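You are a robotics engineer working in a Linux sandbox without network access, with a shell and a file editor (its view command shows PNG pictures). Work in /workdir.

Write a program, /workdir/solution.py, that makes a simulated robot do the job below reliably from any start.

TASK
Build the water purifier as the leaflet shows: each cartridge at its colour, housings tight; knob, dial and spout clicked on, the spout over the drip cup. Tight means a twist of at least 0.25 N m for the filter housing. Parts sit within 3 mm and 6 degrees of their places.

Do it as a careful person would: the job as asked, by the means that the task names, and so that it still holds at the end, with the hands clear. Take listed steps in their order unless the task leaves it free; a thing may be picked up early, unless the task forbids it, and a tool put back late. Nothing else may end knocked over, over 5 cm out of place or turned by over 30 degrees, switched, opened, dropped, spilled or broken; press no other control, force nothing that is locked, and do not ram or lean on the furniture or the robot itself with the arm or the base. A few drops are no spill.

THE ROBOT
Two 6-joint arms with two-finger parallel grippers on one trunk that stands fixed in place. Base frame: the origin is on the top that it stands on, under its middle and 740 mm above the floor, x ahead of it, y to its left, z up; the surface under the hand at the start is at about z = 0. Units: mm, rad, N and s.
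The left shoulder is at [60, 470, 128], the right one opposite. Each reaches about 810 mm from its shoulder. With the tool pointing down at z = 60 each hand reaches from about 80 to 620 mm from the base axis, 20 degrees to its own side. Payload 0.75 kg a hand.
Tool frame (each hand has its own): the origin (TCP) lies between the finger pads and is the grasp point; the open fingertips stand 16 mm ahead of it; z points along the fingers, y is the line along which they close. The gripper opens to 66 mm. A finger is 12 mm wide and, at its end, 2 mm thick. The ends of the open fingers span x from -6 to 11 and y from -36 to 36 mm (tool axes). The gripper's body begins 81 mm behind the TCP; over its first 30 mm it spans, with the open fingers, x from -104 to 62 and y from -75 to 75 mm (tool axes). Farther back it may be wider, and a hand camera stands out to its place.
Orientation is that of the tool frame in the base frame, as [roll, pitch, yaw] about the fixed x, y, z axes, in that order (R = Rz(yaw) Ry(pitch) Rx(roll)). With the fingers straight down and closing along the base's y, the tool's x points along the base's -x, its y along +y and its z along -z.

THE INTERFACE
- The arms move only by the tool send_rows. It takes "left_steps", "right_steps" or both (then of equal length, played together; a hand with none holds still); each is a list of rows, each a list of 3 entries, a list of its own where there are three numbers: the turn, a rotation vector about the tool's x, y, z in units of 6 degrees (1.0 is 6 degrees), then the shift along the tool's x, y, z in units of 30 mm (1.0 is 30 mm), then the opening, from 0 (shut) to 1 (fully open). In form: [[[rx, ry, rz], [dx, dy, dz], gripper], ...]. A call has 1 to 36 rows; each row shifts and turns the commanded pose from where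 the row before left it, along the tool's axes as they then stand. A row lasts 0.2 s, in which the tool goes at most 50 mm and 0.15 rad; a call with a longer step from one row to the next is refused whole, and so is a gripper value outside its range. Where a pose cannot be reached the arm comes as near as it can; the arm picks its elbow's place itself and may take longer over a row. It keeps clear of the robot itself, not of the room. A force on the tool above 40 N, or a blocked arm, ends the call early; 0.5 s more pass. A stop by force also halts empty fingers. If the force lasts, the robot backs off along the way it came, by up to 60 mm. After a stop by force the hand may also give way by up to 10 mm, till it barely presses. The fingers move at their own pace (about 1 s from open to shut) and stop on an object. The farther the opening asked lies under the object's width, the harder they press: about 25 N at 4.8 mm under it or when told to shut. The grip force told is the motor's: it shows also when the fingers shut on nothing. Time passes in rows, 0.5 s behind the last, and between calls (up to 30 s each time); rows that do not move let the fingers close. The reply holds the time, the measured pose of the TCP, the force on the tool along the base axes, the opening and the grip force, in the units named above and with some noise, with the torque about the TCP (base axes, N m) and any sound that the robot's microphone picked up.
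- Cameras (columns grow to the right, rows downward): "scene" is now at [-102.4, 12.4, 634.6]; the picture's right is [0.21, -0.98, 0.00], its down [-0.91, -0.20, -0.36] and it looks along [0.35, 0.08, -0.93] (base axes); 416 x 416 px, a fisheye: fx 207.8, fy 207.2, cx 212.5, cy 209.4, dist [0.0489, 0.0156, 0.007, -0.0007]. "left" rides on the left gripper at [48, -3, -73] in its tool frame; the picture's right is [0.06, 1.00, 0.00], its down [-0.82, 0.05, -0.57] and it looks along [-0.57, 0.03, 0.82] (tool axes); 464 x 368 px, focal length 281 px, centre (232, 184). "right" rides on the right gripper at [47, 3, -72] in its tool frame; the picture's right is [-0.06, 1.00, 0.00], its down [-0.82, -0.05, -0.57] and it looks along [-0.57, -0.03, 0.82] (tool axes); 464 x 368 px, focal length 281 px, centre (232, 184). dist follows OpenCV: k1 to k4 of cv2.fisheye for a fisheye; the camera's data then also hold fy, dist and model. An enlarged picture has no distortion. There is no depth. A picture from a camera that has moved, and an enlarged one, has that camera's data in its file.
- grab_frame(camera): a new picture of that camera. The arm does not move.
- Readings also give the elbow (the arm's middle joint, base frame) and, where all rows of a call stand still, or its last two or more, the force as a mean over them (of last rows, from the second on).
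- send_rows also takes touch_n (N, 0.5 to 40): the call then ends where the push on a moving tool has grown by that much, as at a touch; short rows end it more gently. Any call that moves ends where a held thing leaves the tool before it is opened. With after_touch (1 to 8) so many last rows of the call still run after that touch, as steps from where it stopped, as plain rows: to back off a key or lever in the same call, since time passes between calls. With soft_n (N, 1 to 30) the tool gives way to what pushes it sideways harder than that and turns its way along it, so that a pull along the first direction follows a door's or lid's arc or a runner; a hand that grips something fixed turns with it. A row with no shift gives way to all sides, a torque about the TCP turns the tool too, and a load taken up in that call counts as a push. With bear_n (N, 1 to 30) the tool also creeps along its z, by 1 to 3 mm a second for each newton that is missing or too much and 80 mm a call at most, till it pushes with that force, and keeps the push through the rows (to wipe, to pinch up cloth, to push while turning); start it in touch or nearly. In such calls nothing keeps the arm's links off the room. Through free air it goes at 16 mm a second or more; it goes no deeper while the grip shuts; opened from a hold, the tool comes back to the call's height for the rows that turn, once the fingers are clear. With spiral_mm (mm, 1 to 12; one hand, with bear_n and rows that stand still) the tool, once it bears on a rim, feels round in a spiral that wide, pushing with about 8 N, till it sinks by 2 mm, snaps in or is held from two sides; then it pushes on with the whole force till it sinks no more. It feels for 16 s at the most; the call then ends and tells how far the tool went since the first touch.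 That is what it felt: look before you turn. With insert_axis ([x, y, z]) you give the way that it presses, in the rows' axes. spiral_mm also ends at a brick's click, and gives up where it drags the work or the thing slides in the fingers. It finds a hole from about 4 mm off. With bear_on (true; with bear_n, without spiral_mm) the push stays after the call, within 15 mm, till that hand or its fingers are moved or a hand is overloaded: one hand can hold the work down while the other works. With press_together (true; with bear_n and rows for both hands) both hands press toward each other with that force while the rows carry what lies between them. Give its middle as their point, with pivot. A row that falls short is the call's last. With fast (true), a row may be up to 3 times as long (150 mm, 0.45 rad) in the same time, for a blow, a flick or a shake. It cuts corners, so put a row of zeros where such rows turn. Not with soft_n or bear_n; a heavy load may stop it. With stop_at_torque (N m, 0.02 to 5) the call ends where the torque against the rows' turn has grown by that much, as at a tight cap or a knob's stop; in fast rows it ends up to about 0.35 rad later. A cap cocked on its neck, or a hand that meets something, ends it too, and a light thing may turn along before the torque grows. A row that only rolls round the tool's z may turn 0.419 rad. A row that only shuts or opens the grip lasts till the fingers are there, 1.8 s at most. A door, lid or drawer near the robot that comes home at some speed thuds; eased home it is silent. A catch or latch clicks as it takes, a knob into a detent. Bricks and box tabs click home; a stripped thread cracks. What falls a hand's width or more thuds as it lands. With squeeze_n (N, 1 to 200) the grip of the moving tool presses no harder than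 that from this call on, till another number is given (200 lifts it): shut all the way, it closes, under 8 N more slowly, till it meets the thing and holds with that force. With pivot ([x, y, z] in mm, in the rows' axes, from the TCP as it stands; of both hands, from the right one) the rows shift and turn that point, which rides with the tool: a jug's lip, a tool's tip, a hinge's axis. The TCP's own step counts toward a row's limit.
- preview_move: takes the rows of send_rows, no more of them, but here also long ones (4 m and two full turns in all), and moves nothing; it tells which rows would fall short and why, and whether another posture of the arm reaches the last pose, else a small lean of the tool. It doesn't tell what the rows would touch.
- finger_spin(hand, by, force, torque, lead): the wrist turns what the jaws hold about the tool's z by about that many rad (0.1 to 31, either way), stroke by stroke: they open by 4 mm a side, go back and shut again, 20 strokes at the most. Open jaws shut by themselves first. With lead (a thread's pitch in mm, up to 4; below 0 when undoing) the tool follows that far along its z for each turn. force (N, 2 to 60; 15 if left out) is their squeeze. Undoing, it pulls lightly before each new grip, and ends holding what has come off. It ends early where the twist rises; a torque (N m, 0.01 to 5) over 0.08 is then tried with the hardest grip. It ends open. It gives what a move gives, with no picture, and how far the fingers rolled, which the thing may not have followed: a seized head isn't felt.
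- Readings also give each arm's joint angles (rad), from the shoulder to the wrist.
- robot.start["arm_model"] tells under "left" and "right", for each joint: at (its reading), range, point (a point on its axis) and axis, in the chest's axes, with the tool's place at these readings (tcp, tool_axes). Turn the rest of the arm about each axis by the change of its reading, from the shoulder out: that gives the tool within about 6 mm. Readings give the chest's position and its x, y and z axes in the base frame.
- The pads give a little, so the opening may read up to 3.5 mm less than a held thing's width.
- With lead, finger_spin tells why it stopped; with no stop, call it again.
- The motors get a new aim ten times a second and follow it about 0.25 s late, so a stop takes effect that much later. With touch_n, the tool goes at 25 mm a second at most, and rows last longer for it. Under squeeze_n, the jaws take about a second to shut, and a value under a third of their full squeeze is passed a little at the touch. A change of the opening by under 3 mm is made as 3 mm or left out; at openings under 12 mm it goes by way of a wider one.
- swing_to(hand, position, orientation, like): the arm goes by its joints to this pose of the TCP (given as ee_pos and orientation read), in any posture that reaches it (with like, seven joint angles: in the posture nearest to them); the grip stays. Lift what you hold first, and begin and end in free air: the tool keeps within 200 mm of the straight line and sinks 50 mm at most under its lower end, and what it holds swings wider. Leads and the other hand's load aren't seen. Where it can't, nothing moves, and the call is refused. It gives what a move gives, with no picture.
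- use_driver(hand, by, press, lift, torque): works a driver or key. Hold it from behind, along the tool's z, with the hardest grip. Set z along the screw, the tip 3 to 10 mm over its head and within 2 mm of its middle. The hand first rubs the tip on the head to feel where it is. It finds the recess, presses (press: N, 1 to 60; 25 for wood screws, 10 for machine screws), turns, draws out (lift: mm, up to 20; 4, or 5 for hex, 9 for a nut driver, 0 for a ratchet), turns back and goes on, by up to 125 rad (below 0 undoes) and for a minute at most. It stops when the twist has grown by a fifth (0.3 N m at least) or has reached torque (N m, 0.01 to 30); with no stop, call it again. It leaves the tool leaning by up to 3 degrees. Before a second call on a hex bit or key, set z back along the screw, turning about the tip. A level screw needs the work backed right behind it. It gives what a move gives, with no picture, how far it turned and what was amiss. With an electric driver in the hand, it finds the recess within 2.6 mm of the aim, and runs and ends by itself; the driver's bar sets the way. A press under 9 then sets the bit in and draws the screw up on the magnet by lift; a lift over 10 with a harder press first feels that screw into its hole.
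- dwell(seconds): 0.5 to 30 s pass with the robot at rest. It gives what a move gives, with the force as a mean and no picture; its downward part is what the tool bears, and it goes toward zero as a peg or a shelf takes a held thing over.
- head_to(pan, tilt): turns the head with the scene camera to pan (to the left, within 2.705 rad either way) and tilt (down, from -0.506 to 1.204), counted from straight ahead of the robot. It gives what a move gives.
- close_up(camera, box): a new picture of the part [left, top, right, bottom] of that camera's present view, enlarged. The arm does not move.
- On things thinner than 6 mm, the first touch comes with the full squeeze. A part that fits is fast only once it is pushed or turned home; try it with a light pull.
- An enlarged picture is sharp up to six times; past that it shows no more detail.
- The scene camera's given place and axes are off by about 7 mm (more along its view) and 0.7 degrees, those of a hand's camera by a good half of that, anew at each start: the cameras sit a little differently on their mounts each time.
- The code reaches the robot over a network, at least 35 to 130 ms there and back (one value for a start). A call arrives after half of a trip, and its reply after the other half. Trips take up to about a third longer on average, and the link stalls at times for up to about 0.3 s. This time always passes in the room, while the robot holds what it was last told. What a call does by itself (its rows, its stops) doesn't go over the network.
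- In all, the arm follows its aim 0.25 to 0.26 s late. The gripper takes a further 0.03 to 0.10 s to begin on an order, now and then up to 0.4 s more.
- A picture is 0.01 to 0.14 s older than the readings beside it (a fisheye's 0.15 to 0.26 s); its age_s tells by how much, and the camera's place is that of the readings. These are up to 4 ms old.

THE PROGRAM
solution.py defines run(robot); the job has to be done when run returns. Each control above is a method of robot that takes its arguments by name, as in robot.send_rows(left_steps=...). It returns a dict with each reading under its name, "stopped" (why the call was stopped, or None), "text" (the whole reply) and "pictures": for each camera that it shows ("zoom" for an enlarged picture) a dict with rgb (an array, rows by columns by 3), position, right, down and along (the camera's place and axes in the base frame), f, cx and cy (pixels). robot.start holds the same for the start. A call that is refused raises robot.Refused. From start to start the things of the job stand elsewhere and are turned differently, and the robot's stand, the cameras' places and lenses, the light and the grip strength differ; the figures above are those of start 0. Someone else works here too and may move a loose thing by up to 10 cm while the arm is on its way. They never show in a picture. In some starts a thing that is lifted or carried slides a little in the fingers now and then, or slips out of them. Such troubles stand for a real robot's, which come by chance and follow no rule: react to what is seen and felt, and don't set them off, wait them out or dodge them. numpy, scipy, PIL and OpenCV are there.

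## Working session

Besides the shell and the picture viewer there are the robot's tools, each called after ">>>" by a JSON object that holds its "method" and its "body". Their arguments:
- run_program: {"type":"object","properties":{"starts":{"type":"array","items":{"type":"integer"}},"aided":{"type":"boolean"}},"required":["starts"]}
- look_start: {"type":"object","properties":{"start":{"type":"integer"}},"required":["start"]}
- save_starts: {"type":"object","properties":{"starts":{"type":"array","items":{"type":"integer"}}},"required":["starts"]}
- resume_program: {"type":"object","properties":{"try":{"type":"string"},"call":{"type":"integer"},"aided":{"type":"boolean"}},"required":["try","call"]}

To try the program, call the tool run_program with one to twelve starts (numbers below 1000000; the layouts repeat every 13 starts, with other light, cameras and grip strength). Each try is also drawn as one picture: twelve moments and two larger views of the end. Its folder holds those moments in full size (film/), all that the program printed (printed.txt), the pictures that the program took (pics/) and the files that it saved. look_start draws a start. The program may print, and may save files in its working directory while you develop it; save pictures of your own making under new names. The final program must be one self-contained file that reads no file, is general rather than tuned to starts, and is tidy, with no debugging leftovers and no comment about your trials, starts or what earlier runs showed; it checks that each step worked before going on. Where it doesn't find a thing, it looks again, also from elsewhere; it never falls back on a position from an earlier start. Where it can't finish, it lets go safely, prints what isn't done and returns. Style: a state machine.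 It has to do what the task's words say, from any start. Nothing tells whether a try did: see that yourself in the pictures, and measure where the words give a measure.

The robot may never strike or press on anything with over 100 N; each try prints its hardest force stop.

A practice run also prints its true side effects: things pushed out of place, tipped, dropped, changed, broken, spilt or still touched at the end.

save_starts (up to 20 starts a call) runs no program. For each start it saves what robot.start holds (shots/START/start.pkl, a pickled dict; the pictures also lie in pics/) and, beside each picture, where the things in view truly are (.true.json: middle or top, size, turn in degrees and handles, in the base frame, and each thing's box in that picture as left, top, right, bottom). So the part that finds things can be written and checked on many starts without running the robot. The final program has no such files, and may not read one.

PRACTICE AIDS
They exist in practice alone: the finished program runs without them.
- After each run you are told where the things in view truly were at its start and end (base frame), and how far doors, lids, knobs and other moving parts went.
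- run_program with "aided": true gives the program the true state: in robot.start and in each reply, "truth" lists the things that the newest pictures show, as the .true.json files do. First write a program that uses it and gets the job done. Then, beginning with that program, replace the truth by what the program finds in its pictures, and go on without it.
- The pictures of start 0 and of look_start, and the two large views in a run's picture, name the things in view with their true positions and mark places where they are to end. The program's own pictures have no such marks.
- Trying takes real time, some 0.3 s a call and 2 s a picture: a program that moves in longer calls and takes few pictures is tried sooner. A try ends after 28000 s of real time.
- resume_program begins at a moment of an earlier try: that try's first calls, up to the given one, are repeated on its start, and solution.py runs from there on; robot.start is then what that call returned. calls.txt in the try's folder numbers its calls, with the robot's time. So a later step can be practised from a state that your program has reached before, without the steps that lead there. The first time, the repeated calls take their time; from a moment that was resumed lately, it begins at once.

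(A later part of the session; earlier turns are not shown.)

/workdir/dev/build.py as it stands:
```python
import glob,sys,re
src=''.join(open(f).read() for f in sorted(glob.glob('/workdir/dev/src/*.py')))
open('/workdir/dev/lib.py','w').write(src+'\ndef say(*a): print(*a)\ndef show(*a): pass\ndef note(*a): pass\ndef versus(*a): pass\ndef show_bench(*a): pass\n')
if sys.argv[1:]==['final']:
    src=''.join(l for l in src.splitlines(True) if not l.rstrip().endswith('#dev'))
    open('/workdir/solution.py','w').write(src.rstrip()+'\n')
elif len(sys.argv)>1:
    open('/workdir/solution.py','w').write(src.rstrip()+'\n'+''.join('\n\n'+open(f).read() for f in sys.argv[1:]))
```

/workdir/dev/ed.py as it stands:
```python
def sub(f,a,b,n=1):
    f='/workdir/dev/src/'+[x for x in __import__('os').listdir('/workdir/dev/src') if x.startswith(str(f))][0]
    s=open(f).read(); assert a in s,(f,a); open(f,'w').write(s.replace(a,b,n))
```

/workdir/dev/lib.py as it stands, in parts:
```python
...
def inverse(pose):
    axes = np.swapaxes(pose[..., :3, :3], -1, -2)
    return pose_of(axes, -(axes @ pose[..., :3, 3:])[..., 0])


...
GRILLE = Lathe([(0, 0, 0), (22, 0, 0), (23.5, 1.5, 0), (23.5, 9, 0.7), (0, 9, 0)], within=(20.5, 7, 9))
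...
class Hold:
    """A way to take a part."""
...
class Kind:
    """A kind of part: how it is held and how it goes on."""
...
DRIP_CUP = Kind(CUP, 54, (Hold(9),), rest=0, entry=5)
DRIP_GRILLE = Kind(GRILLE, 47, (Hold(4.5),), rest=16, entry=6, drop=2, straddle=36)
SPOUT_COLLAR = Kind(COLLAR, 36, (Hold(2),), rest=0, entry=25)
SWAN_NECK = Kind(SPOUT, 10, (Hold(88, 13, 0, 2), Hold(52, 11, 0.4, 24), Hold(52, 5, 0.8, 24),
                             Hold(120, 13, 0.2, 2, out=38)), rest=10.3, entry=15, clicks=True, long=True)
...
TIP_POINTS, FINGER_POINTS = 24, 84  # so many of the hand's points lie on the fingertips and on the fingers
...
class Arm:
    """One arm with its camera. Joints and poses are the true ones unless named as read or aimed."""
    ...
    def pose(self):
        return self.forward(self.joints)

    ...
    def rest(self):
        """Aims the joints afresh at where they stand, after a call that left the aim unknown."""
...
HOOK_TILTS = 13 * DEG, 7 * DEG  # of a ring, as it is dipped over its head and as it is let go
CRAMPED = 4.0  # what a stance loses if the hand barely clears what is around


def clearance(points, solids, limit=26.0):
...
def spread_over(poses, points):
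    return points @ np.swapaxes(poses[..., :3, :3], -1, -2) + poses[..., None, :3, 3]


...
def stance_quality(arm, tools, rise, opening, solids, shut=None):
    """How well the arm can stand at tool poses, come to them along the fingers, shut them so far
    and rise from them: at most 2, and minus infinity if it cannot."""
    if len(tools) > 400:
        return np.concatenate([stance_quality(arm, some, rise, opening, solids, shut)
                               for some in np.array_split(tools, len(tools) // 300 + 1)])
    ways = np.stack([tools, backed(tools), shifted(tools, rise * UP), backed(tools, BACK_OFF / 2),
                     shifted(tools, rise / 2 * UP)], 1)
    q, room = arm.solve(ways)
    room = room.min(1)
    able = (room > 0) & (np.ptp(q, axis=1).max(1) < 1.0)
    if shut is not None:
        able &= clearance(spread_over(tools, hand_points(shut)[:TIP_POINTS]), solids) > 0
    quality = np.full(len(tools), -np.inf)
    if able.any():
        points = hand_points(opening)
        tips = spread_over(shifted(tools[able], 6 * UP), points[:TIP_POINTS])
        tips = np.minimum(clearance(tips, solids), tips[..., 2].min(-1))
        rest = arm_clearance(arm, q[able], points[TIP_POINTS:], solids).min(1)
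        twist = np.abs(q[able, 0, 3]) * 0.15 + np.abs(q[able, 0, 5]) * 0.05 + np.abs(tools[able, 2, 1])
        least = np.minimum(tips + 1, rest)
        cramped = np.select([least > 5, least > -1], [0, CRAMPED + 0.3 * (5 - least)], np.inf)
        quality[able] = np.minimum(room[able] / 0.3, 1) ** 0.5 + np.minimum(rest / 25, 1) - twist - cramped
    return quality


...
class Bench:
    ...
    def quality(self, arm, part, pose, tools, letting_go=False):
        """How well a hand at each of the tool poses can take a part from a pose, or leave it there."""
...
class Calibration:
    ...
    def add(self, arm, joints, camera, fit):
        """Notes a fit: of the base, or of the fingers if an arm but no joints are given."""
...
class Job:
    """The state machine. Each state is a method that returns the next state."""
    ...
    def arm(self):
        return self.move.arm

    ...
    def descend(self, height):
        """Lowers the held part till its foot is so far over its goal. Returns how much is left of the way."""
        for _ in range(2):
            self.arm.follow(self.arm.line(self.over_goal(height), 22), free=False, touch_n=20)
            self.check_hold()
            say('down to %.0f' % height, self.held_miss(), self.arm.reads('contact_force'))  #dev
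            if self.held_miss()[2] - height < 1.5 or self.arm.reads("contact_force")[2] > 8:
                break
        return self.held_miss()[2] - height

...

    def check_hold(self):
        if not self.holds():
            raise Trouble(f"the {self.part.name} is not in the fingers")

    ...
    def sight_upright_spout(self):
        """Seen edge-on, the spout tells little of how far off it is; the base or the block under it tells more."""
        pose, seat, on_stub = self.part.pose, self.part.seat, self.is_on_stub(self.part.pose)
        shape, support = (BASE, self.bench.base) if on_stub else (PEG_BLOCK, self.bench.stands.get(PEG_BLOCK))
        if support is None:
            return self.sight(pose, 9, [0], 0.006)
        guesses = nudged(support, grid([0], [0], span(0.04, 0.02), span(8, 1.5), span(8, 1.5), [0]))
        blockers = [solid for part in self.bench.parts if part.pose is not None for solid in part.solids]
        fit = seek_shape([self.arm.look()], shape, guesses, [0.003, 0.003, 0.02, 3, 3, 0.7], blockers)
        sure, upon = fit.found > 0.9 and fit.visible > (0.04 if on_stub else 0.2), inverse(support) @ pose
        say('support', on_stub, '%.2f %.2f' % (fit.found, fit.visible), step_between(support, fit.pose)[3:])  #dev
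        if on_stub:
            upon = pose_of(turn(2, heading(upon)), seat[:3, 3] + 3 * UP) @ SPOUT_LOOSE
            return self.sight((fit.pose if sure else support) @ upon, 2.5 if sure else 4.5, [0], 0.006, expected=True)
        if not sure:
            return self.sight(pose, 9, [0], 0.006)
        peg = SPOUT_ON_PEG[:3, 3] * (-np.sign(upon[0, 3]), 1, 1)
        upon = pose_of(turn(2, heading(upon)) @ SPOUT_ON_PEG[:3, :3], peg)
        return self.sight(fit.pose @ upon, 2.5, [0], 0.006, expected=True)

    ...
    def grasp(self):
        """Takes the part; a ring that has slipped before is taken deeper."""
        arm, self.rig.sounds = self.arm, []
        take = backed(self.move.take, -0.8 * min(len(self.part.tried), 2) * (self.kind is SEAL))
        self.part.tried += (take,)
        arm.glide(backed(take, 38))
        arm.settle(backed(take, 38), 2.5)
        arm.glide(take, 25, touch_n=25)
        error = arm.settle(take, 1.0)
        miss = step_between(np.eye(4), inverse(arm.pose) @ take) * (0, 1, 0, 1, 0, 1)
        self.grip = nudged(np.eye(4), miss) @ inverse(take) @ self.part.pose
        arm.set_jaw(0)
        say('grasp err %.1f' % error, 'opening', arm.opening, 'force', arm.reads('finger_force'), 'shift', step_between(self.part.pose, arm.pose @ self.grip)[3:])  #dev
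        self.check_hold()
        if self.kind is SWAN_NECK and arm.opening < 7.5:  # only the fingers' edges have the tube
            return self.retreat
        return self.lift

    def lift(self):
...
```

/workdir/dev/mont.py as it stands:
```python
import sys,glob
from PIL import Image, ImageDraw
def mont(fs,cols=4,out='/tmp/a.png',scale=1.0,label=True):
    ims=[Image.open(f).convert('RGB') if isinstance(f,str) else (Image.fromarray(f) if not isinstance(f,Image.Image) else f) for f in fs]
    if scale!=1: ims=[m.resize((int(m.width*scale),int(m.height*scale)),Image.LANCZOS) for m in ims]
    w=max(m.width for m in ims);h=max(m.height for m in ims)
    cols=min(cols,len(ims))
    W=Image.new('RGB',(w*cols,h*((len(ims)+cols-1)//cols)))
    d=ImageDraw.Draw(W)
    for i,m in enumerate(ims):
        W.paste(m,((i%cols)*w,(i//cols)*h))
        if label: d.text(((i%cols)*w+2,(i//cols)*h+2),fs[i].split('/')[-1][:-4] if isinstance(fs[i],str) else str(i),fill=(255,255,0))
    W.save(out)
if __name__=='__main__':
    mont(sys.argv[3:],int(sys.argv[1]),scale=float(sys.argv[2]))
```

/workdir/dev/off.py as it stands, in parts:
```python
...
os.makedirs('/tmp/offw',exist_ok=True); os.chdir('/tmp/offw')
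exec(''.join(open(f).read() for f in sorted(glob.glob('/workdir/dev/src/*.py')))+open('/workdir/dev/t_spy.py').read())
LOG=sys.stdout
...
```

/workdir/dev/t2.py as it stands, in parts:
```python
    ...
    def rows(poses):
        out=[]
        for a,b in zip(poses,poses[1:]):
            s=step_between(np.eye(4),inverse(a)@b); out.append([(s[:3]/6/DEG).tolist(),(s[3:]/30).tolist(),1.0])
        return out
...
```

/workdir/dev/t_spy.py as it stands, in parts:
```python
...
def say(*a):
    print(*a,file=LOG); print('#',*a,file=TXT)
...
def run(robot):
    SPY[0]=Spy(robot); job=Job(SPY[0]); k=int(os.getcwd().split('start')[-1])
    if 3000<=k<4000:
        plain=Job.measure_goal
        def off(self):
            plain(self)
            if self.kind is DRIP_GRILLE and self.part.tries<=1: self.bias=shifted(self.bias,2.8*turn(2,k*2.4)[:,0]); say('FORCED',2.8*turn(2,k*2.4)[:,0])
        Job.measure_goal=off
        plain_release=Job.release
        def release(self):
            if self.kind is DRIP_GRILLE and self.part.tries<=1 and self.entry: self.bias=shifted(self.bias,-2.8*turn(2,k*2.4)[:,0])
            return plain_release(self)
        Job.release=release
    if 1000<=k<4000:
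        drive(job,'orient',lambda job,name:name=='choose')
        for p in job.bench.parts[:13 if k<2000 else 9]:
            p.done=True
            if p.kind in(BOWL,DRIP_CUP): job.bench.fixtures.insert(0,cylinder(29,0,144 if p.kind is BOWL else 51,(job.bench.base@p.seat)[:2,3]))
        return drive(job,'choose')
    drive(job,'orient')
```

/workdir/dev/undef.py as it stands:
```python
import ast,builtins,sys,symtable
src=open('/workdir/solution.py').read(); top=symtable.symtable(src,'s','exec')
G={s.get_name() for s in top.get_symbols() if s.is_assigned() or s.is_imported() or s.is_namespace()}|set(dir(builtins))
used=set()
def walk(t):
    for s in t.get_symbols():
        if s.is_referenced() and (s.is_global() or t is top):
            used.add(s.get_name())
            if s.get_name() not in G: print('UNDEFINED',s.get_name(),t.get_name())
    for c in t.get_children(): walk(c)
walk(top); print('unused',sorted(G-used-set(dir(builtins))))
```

```bash
cd /workdir/runs; for k in 3000 3004; do echo "== $k"; awk '/PLAN spout /&&!/collar/{p=1} p' 047_start$k/log.txt | grep -v 'search\|^left\|^right\|^head\|seek\|^screw\|^twist\|bearing' | cut -c1-190 | head -75; done
```

```text
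== 3000
PLAN spout right merit 1.24 seat leans 47 43 from [ 403.06 -118.8    11.94] truth [ 1.5  1.7 -0.6  3.6  4. ]
-- 395 approach 540 real 425
-- 397 locate 547 real 428
support False 0.00 0.00 [ 6.  -7.5  0. ]
sight spout found 0.80/0.82 vis 0.67 [ 0.32 -0.04  1.12 -3.25  3.19  0.54] truth [-1.9  3.9 -0.1  3.6  4. ]
-- 399 grasp 547 real 429
grasp err 0.8 opening 9.6 force 33.4 shift [ 0.2  -0.45  0.38]
-- 403 lift 554 real 433
   ! 405 stopped in row 6 (right hand): the held thing left the tool; the commanded pose is now the measured one ['heard: thud']
TROUBLE lift the right arm was stopped: stopped in row 6 (right hand): the held thing left the tool; the commanded pose is now the measured one
-- 406 retreat 558 real 437
-- 409 review 563 real 439
support False 0.00 0.00 [-7.5 -7.5  0. ]
sight spout found 0.47/0.47 vis 0.20 [ -0.01   0.01  -4.75   2.59 -10.82   0.01] truth [ 0.7 31.9 60.   3.6 95. ]
TROUBLE review the spout is not where it was
-- 411 retreat 563 real 440
-- 413 choose 565 real 441
-- 413 survey 565 real 441
-- 422 visit 569 real 461
-- 423 review 586 real 468
sight spout found 0.68/0.70 vis 0.66 [ 0.3  -8.82 -3.49 -3.78  0.06  2.2 ] truth [  3.7   3.4 -12.3  96.   95. ]
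-- 425 plan 586 real 469
PLAN spout right merit -6.59 (array([440.75,  88.55]), np.float64(9.155088764383757)) leans 48 48 from [ 429.1  -186.82    6.55] truth [  3.7   3.4 -12.3  96.   95. ]
-- 425 approach 586 real 470
-- 428 locate 597 real 476
sight spout found 0.59/0.60 vis 0.87 [10.39 -7.4   2.25 10.52 -3.7   6.08] truth [ 13.5  -1.5  -6.9 102.1  95. ]
-- 429 plan 597 real 478
TROUBLE plan no hand can bring the spout to its place
-- 429 retreat 597 real 478
-- 429 choose 597 real 478
-- 429 survey 597 real 478
-- 438 visit 606 real 499
-- 439 review 621 real 505
sight spout found 0.75/0.78 vis 0.66 [ 11.79 -14.04  -3.53  -4.93  -0.33   4.84] truth [  2.4   3.1  -7.7 100.   95. ]
-- 441 plan 621 real 507
PLAN spout right merit -6.29 (array([440.75,  88.55]), np.float64(-5.84491123561625)) leans 44 56 from [ 427.91 -187.26    9.2 ] truth [  2.4   3.1  -7.7 100.   95. ]
-- 441 approach 621 real 508
-- 444 locate 632 real 515
sight spout found 0.79/0.86 vis 0.60 [-8.14 -6.84  0.35 -3.4  -1.31  8.3 ] truth [ -0.    0.  -11.7 107.8  95. ]
-- 445 plan 632 real 517
PLAN spout right merit -6.69 (array([440.75,  88.55]), np.float64(-5.84491123561625)) leans 44 65 from [ 424.51 -188.56   17.5 ] truth [ -0.    0.  -11.7 107.8  95. ]
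-- 445 approach 632 real 518
-- 447 locate 637 real 520
sight spout found 0.77/0.84 vis 0.59 [-3.67  1.22 -0.06 -0.29  0.27 -0.08] truth [ -0.6  -0.7 -12.9 106.9  95. ]
-- 448 plan 637 real 522
TROUBLE plan no hand can bring the spout to its place
-- 448 retreat 637 real 523
-- 448 choose 637 real 523
-- 448 survey 637 real 523
-- 458 visit 647 real 544
-- 459 review 664 real 551
sight spout found 0.66/0.70 vis 0.93 [ 5.45 -7.43 -1.28 -1.16 -8.97  2.01] truth [ 4.6 -8.  -8.  94.2 95. ]
-- 461 plan 664 real 553
TROUBLE plan no hand can bring the spout to its place
-- 461 retreat 664 real 554
-- 461 choose 664 real 554
-- 461 survey 664 real 554
-- 470 visit 671 real 577
-- 471 review 687 real 583
sight spout found 0.78/0.80 vis 0.66 [ 12.53 -13.83  -3.23  -4.87  -0.37   4.29] truth [ 2.3  2.8 -7.7 99.8 95. ]
-- 473 plan 687 real 585
PLAN spout right merit -6.35 (array([440.75,  88.55]), np.float64(-5.84491123561625)) leans 44 56 from [ 428.01 -187.37    8.6 ] truth [ 2.3  2.8 -7.7 99.8 95. ]
-- 473 approach 687 real 586
-- 476 locate 699 real 592
sight spout found 0.77/0.83 vis 0.59 [-13.63  -1.76  -1.16  -1.89  -1.85   5.17] truth [  1.5  -0.  -13.4 103.2  95. ]
-- 477 plan 699 real 593
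TROUBLE plan no hand can bring the spout to its place
-- 477 retreat 699 real 594
-- 477 choose 699 real 594
-- 477 survey 699 real 594
-- 486 visit 709 real 616
-- 487 review 725 real 623
sight spout found 0.73/0.75 vis 0.65 [  1.11 -12.51  -3.81  -4.74   0.03   3.69] truth [  3.5   3.7 -14.1  99.6  95. ]
-- 489 plan 725 real 625
TROUBLE plan no hand can bring the spout to its place
== 3004
PLAN spout right merit 1.61 (array([221.26, 121.16]), np.float64(85.19660882937382)) leans 13 16 from [ 331.57 -230.17   12.15] truth [-1.5 -0.5 -0.3  3.4  4. ]
-- 391 approach 489 real 457
-- 393 locate 500 real 463
support False 0.98 0.63 [-0.54 -0.61 -0.09]
sight spout found 0.70/0.70 vis 1.00 [ 0.24  0.1   1.13  0.34  0.07 -0.26] truth [-1.4 -1.9 -0.7  3.5  4. ]
-- 395 grasp 500 real 464
grasp err 0.7 opening 9.7 force 33.1 shift [-1.13 -0.01 -0.34]
-- 399 lift 507 real 469
-- 401 bring 511 real 472
-- 402 align 516 real 477
base found 0.77 vis 0.01 [ 0.01 -0.02  0.03  1.65  0.58  0.3 ] sd [0.62 0.56 0.67]
base found 0.79 vis 0.45 [-0.35  0.05  0.13 -1.45  0.23 -0.47] sd [0.56 0.31 0.35]
grip 0.57/0.60 vis 0.72 [ 1.45  0.37  2.01 -0.2   0.13  0.33] opening 9.7 truth [-0.5  0.2  0.9  1.1  1. ] before [-1.7  0.1  1.3  0.2  1. ]
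-- 415 insert 531 real 497
centred 1.3 [ 0.28  1.12 15.46]
down to 5 [ 0.08 -0.31  8.58] [-3.3, -8.1, -3.5]
down to 5 [ 0.2  -0.01 10.39] [0.8, 1.2, 1.6]
centred 2.4 [ 1.33  1.84 15.29]
down to 5 [ 1.7   4.03 13.05] [-0.9, -2.1, 2.3]
down to 5 [-1.22  0.22  3.72] [4.0, 10.7, 2.1]
down to 2 [-0.88 -0.22 -0.04] [-2.2, -6.6, -3.5]
-- 438 release 556 real 523
-- 440 inspect 560 real 526
sight spout found 0.66/0.68 vis 0.94 [ 0.02 -0.55  1.8  -1.11  1.34  0.16] truth [-0.6  0.7  0.3  5.   5. ]
TRUTH spout [162.  35.] z[32.0, 164.0] tilt 5 yaw 90 base [243.0, -9.0, 28.0] 87.0
-- 441 survey 560 real 526
-- 450 plan 565 real 536
PLAN spout left merit 1.90 seat leans 13 8 from [221.52 121.01  38.66] truth [-0.6  0.7  0.3  5.   5. ]
-- 450 approach 565 real 536
-- 452 locate 573 real 540
support True 0.80 0.05 [-1.13  0.52  0.34]
sight spout found 0.66/0.70 vis 0.97 [-0.26  0.53 -1.31 -5.1  -3.6  -0.43] truth [-4.  -4.  -0.6  5.3  5. ]
-- 454 grasp 573 real 541
grasp err 1.0 opening 9.5 force 33.1 shift [ 1.05 -1.13  0.59]
-- 458 lift 580 real 546
swivel 90 room 0.21 gap 16.8 step 0.06
-- 459 swivel 582 real 548
swivel 90 room 0.21 gap 16.8 step 0.06
base found 0.11 vis 0.32 [ 0.06  0.01  0.05  0.9   0.92 -0.35] sd [0.72 0.57 0.44]
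grip 0.57/0.65 vis 0.28 [-0.37 -3.42 -0.52 -7.77  0.71  0.74] opening 8.1 truth [ -1.1 -10.3   0.8   3.    3. ] before [ -9.4 -10.8   0.7   0.6   3. ]
swivel 0 room 0.27 gap 23.0 step 0.00
-- 466 click 602 real 578
press 26 [ 3.61  2.85 -6.93] [-0.7, 1.4, -0.4] []
press 32 [  0.45   4.77 -15.08] [-2.4, 4.1, -0.8] []
press 38 [ -3.86   7.11 -26.82] [1.8, -5.0, 0.5] []
base found 0.13 vis 0.43 [-0.14  0.05 -0.18  0.65  0.53 -0.81] sd [0.71 0.68 0.43]
grip 0.53/0.65 vis 0.19 [ -0.17   4.18  -0.   -10.86  -0.11 -26.48] opening 2.4 truth [-1.4 -5.5 -6.3  5.1  4. ] before [-15.9  -3.  -27.2   2.2   4. ]
TROUBLE click the spout has not clicked on
-- 477 retreat 627 real 610
-- 480 review 632 real 615
support True 0.81 0.17 [-0.75  0.46  0.3 ]
sight spout found 0.29/0.27 vis 0.62 [ 0.2  -0.19  0.86  2.04  0.51 -0.04] truth [-30.4  34.6  -0.8   4.8   4. ]
TROUBLE review the spout is not where it was
-- 482 retreat 632 real 617
-- 485 choose 637 real 619
-- 485 survey 637 real 619
-- 494 visit 641 real 636
-- 495 review 655 real 643
support True 0.90 0.07 [-1.21  0.43  0.28]
sight spout found 0.58/0.60 vis 0.76 [ 0.92 -1.5   4.36  1.26 -0.67 -0.64] truth [-1.1 -0.1 -0.3  3.7  4. ]
-- 498 plan 655 real 646
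PLAN spout left merit 1.68 seat leans 12 8 from [219.65 120.9   38.24] truth [-1.1 -0.1 -0.3  3.7  4. ]
-- 498 approach 655 real 646
-- 500 locate 660 real 649
support True 0.89 0.33 [-0.93  0.57  0.66]
sight spout found 0.66/0.67 vis 1.00 [ 1.61  0.14 -1.02  0.93  1.16 -0.27] truth [ 1.6  0.  -1.3  5.3  4. ]
-- 502 grasp 660 real 650
grasp err 0.9 opening 9.7 force 33.6 shift [ 0.4  -0.12  1.6 ]
-- 507 lift 668 real 655
swivel 6 room 0.25 gap 25.4 step 0.03
-- 508 swivel 670 real 657
swivel 6 room 0.25 gap 25.4 step 0.03
base found 0.75 vis 0.28 [ 0.05  0.03 -0.12  1.29 -1.35 -1.77] sd [0.36 0.41 0.31]
grip 0.69/0.72 vis 0.47 [ 0.68 -2.69  0.17  2.59 -0.41  1.84] opening 9.7 truth [-1.7 -1.3  1.2  2.8  2. ] before [ 0.6 -0.8  1.   0.1  2. ]
swivel 0 room 0.28 gap 24.6 step 0.00
```

```bash
cd /workdir/runs/047_start3000; ls v04[2-4]*.jpg; python3 /workdir/dev/mont.py 3 0.9 v0423_sight.jpg $(ls v042[5-9]_sight.jpg v044*_sight.jpg | head -5) 2>&1 | tail -1
```

```text
v0422_bench.jpg
v0425_sight.jpg
v0429_sight.jpg
v0438_bench.jpg
v0441_sight.jpg
v0445_sight.jpg
v0448_sight.jpg
FileNotFoundError: [Errno 2] No such file or directory: 'v0423_sight.jpg'
```

```bash
cd /workdir/runs/047_start3000; python3 /workdir/dev/mont.py 3 0.9 v0425_sight.jpg v0429_sight.jpg v0441_sight.jpg v0445_sight.jpg v0448_sight.jpg v0422_bench.jpg | tail -1
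```

```text
(no output)
```

View /tmp/a.png

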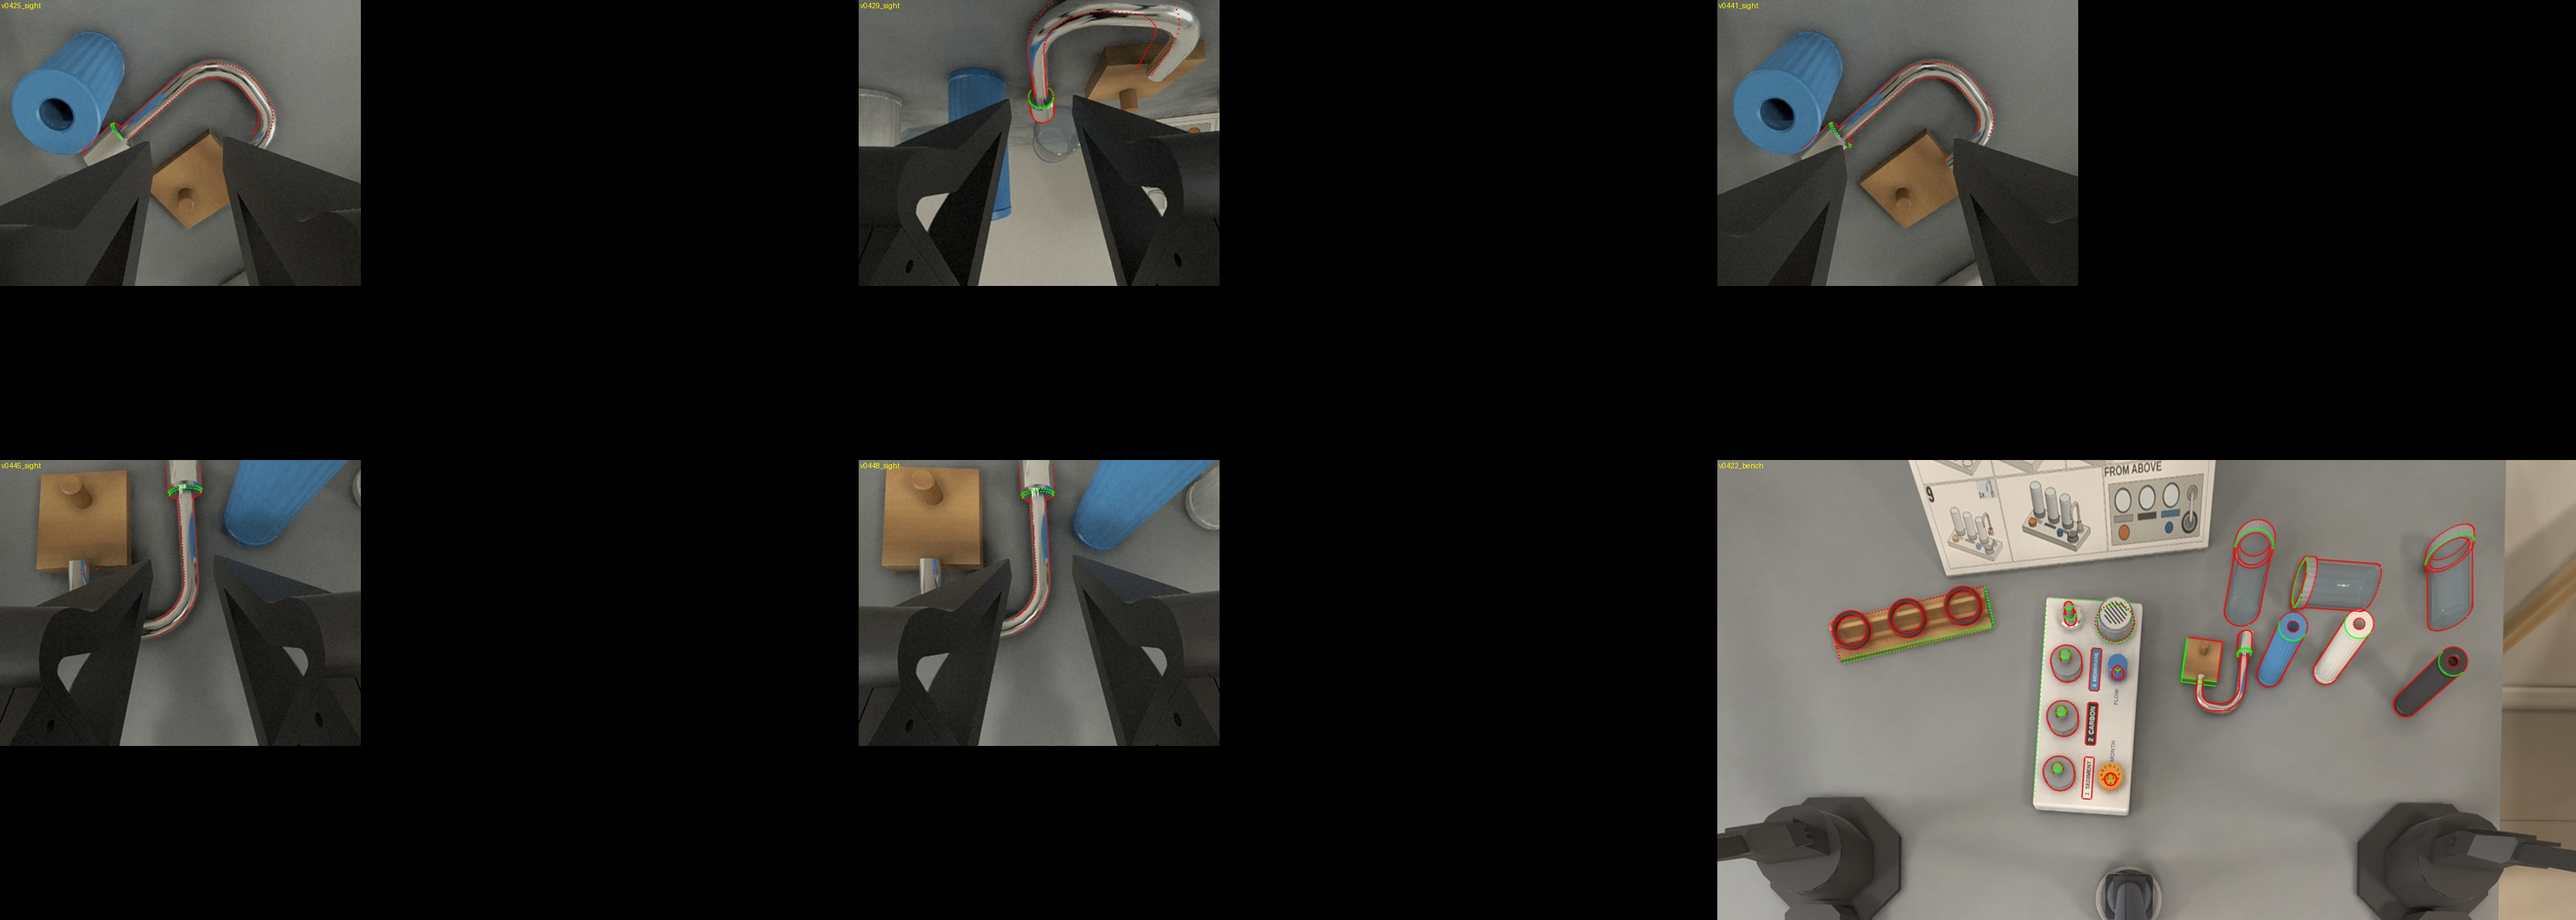

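```bash
cd /workdir/runs; for d in $(ls -d 03[5-9]_* 04[0-7]_*); do n=$(grep -c 'held thing left' $d/log.txt 2>/dev/null); if [ -f $d/log.txt ]; then echo -n "$d [$(tail -1 $d/printed.txt 2>/dev/null| cut -c1-40)] "; awk '/^PLAN/{p=$2" "$3} /^TROUBLE/{t=$0; sub(/^TROUBLE /,"",t); if (t ~ /held thing left/) printf("DROP(%s,%s) ",p,$2); else if (t ~ /slid/) printf("slid(%s) ",p); else if (t ~ /not in the fingers/) printf("nf(%s) ",p)}' $d/log.txt; echo; fi; done | cut -c1-230
```

```text
035_start28 [] 
036_start1001 [not done: spout] slid(spout left) 
036_start1002 [the purifier is built] 
036_start1003 [not done: spout] slid(spout right) slid(spout right) 
036_start1004 [not done: spout] 
036_start1005 [not done: spout] slid(spout right) slid(spout right) 
036_start1009 [not done: spout collar, spout] 
037_start8 [] 
038_start1002 [] 
039_start1001 [not done: spout] 
039_start1002 [the purifier is built] 
039_start1003 [the purifier is built] 
039_start1004 [not done: spout] slid(spout right) nf(spout right) 
039_start40 [not done: sealing ring 1, sealing ring 2] 
039_start42 [not done: sealing ring 2, sealing ring 3] 
039_start44 [not done: sealing ring 2, sealing ring 3] nf(sealing ring) nf(sealing ring) 
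039_start47 [not done: sealing ring 2, sealing ring 3] 
040_start44 [pull2 miss [ 0.15 -0.17  0.1  -0.84 -0.4] 
041_start44 [<run_path>.Trouble: the left arm was sto] 
042_start1001 [the purifier is built] nf(spout collar) 
042_start1004 [the purifier is built] slid(spout right) 
042_start1006 [the purifier is built] 
042_start1009 [the purifier is built] 
043_start52 [the purifier is built] DROP(sealing ring,bring) nf(sealing ring) nf(sealing ring) nf(sealing ring) nf(sealing ring) nf(drip grille) 
043_start53 [] 
043_start54 [not done: drip grille, spout collar, spo] slid(flow knob) nf(drip grille) nf(drip grille) 
043_start55 [the purifier is built] 
043_start56 [not done: filter housing 2, filter housi] nf(sealing ring) nf(sealing ring) nf(sealing ring) nf(sealing ring) nf(sealing ring) nf(sealing ring) nf(sealing ring) DROP(sealing ring,lift) nf(sealing ring) nf(sealing ring
043_start57 [] 
043_start58 [not done: filter housing 2, filter housi] nf(sealing ring) 
043_start59 [not done: filter housing 1, filter housi] DROP(filter housing,bring) 
043_start60 [not done: filter housing 1, filter housi] 
043_start61 [not done: sealing ring 2, sealing ring 3] DROP(sealing ring,bring) 
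043_start62 [the purifier is built] 
043_start63 [not done: filter housing 2, filter housi] DROP(filter housing,withdraw) 
044_start58 [setback: no hand can bring the sealing r] 
045_start58 [] 
046_start64 [the purifier is built] DROP(sealing ring,bring) 
046_start65 [the purifier is built] nf(spout left) 
046_start66 [not done: drip grille, spout collar, spo] DROP(filter housing,lift) slid(drip grille) DROP(drip grille,insert) 
046_start67 [the purifier is built] slid(sealing ring) 
046_start68 [the purifier is built] 
046_start69 [the purifier is built] DROP(sealing ring,lift) 
046_start70 [the purifier is built] 
046_start71 [the purifier is built] slid(drip grille) nf(spout right) nf(spout right) 
046_start72 [the purifier is built] 
046_start73 [the purifier is built] 
047_start3000 [not done: spout] DROP(spout right,lift) 
047_start3001 [the purifier is built] 
047_start3003 [the purifier is built] slid(drip cup) 
047_start3004 [the purifier is built] 
047_start3005 [the purifier is built] 
047_start3006 [not done: drip grille, spout collar, spo] 
047_start3008 [the purifier is built] 
047_start3010 [not done: drip grille, spout collar, spo] nf(drip grille) 
047_start3012 [the purifier is built] nf(month dial) 
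```

```bash
cd /workdir/runs; for d in $(ls -d 039_* 04[2367]_*); do [ -f $d/log.txt ] && awk -v d=$d '/^PLAN/{sp=($2=="spout" && $3!="collar"); if(sp){printf("\n%s %s ", d, $3); for(i=1;i<=NF;i++) if($i=="leans") printf("leans %s/%s ", $(i+1),$(i+2))}} sp&&/^grasp err/{printf("op %s ",$5)} sp&&/^grip/{for(i=1;i<=NF;i++) if($i=="opening") printf("g%s ",$(i+1))} sp&&/snap.\]$/&&/^   !/{printf("SNAP ")} sp&&/^TROUBLE/{printf("T(%s) ",$2)}' $d/log.txt; done | cut -c1-150 | grep -v '^$' | grep ' op ' | head -90
```

```text
039_start1001 right leans 12/14 op 9.6 g9.6 
039_start1001 left leans 42/37 op 9.6 g9.6 T(click) g7.2 g7.2 SNAP SNAP T(inspect) 
039_start1001 left leans 37/37 op 9.6 g9.6 T(click) T(search) T(search) T(search) T(search) T(search) T(search) T(search) T(search) 
039_start1002 right leans 13/16 op 9.8 g9.8 
039_start1002 left leans 13/8 op 8.4 g8.4 SNAP 
039_start1003 right leans 3/0 op 9.6 g9.6 SNAP 
039_start1004 right leans 47/43 op 9.2 g8.3 T(align) g8.3 g8.3 T(insert) T(search) T(search) T(search) T(search) T(search) T(search) T(search) T(searc
042_start1001 right leans 12/14 op 9.6 g9.6 
042_start1001 left leans 42/37 op 9.6 g9.6 SNAP 
042_start1004 right leans 47/43 op 9.7 g9.7 T(align) g9.7 g9.7 SNAP SNAP 
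042_start1006 right leans 3/0 op 9.6 g9.6 T(insert) g9.6 g9.6 T(click) g9.6 g9.6 SNAP 
042_start1009 left leans 30/28 op 9.5 g9.5 SNAP 
043_start52 right leans 12/14 op 9.8 g9.8 
043_start52 left leans 42/37 op 9.8 T(align) g9.8 g9.8 SNAP 
043_start55 right leans 47/43 op 9.7 g9.7 SNAP 
043_start62 right leans 47/43 op 9.9 g9.9 SNAP 
046_start64 right leans 33/37 op 9.6 g9.6 SNAP 
046_start65 right leans 12/14 op 9.6 g9.6 
046_start65 left leans 48/43 op 8.1 g8.1 T(insert) g6.5 g6.5 T(click) g6.5 T(align) g6.5 g6.5 T(insert) 
046_start65 left leans 32/65 op 9.6 g9.6 
046_start65 left leans 25/28 op 9.6 g9.6 
046_start65 left leans 12/11 op 9.6 g9.6 
046_start65 left leans 48/43 op 9.9 g9.6 SNAP 
046_start67 right leans 3/0 op 9.6 g9.6 SNAP 
046_start68 right leans 47/43 op 8.1 g7.8 SNAP 
046_start69 right leans 3/0 op 9.9 g9.9 SNAP 
046_start70 right leans 3/0 op 9.7 g9.7 SNAP 
046_start71 right leans 3/0 op 6.3 T(lift) T(review) 
046_start71 right leans 6/95 op 16.0 T(grasp) 
046_start71 right leans 11/95 op 9.7 g9.7 
046_start71 right leans 5/0 op 9.7 g9.7 SNAP 
046_start72 right leans 27/31 op 9.6 g9.6 SNAP 
046_start73 left leans 30/28 op 9.6 T(lift) T(withdraw) T(withdraw) T(withdraw) T(withdraw) T(withdraw) T(withdraw) T(withdraw) T(withdraw) T(withdraw
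047_start3000 right leans 47/43 op 9.6 T(lift) T(review) 
047_start3001 right leans 3/0 op 9.6 g9.6 SNAP 
047_start3003 right leans 12/14 op 9.6 g9.6 
047_start3003 left leans 48/43 op 9.2 g9.2 SNAP 
047_start3004 right leans 13/16 op 9.7 g9.7 
047_start3004 left leans 13/8 op 9.5 g8.1 g2.4 T(click) T(review) 
047_start3004 left leans 12/8 op 9.7 g9.7 SNAP 
047_start3005 right leans 3/0 op 9.8 g9.8 SNAP 
047_start3008 right leans 3/0 op 9.6 g9.6 SNAP 
047_start3012 right leans 28/24 op 9.7 g9.7 SNAP 
```

```bash
cd /workdir/dev; cat ed.py; cat > e.py <<'EOF'
from ed import sub
sub(20,"DRIP_GRILLE = Kind(GRILLE, 47, (Hold(4.5),),","DRIP_GRILLE = Kind(GRILLE, 47, (Hold(4.5), Hold(6.5, cost=0.6)),")
sub(50,"""        quality[able] = np.minimum(room[able] / 0.3, 1) ** 0.5 + np.minimum(rest / 25, 1) - twist - cramped
""","""        folded = np.linalg.norm((spread_over(ways[able, :3], points[FINGER_POINTS:]) - arm.shoulder)[..., :2], axis=-1)
        cramped += np.clip((FOLDED - folded.min((1, 2))) / 10, 0, 3)
        quality[able] = np.minimum(room[able] / 0.3, 1) ** 0.5 + np.minimum(rest / 25, 1) - twist - cramped
""")
sub(50,"""CRAMPED = 4.0  # what a stance loses if the hand barely clears what is around
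""","""CRAMPED = 4.0  # what a stance loses if the hand barely clears what is around
FOLDED = 125.0  # nearer than this to its shoulder's axis, a hand may meet its own arm
""")
sub(80,"""        sure, upon = fit.found > 0.9 and fit.visible > (0.04 if on_stub else 0.2), inverse(support) @ pose
""","""        sure = fit.found > 0.75 and fit.visible > 0.04 if on_stub else fit.found > 0.9 and fit.visible > 0.2
        upon = inverse(support) @ pose
""")
sub(80,"upon, 2.5 if sure else 4.5, [0], 0.006, expected=True)","upon, 2 if sure else 3, [0], 0.006, expected=True)")
sub(80,"""        if self.kind is SWAN_NECK and arm.opening < 7.5:  # only the fingers' edges have the tube
            return self.retreat
        return self.lift
""","""        return self.retreat if self.holds_by_edges() else self.lift
""")
sub(80,"""    def check_hold(self):
""","""    def holds_by_edges(self):
        \"\"\"Whether only the fingers' edges have the spout's tube. After some tries, less will do.\"\"\"
        return self.kind is SWAN_NECK and self.arm.opening < (8.8 if len(self.part.tried) < 4 else 7.5)

    def check_hold(self):
""")
sub(80,"""            self.check_hold()
            if look:
                self.bias = pose_of""","""            self.check_hold()
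            if self.holds_by_edges():
                return self.release
            if look:
                self.bias = pose_of""")
EOF
python3 e.py
python3 - <<'EOF'
s=open('/workdir/dev/t_spy.py').read()
s=s.replace("""    if 1000<=k<4000:
""","""    if 4000<=k<6000:
        rnd=np.random.default_rng(k); plain_bring=Job.bring; plain_send=Arm.send; dropped=set(); armed=[False]
        def bring(self):
            armed[0]=self.part.name not in dropped and (k<5000 or rnd.random()<.4); dropped.add(self.part.name)
            try: return plain_bring(self)
            finally: armed[0]=False
        def send(self,rows,**kw):
            if not armed[0] or len(rows)<8: return plain_send(self,rows,**kw)
            armed[0]=False; n=rnd.integers(1,len(rows)-5); jaw=min((self.opening+5)/66,1)
            plain_send(self,rows[:n]+[[a,b,jaw] for a,b,_ in rows[n:n+3]]); plain_send(self,[[[0,0,0],[0,0,0],0.]]); say('FORCED DROP at',self.pose[:3,3]); self.rest()
            return 'the held thing left the tool'
        Job.bring,Arm.send=bring,send
    if 1000<=k<5000:
""")
open('/workdir/dev/t_spy.py','w').write(s)
EOF
python3 build.py t_spy.py && python3 undef.py
```

```text
def sub(f,a,b,n=1):
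    f='/workdir/dev/src/'+[x for x in __import__('os').listdir('/workdir/dev/src') if x.startswith(str(f))][0]
    s=open(f).read(); assert a in s,(f,a); open(f,'w').write(s.replace(a,b,n))
unused ['io', 'load_state', 'run', 'sys']
```

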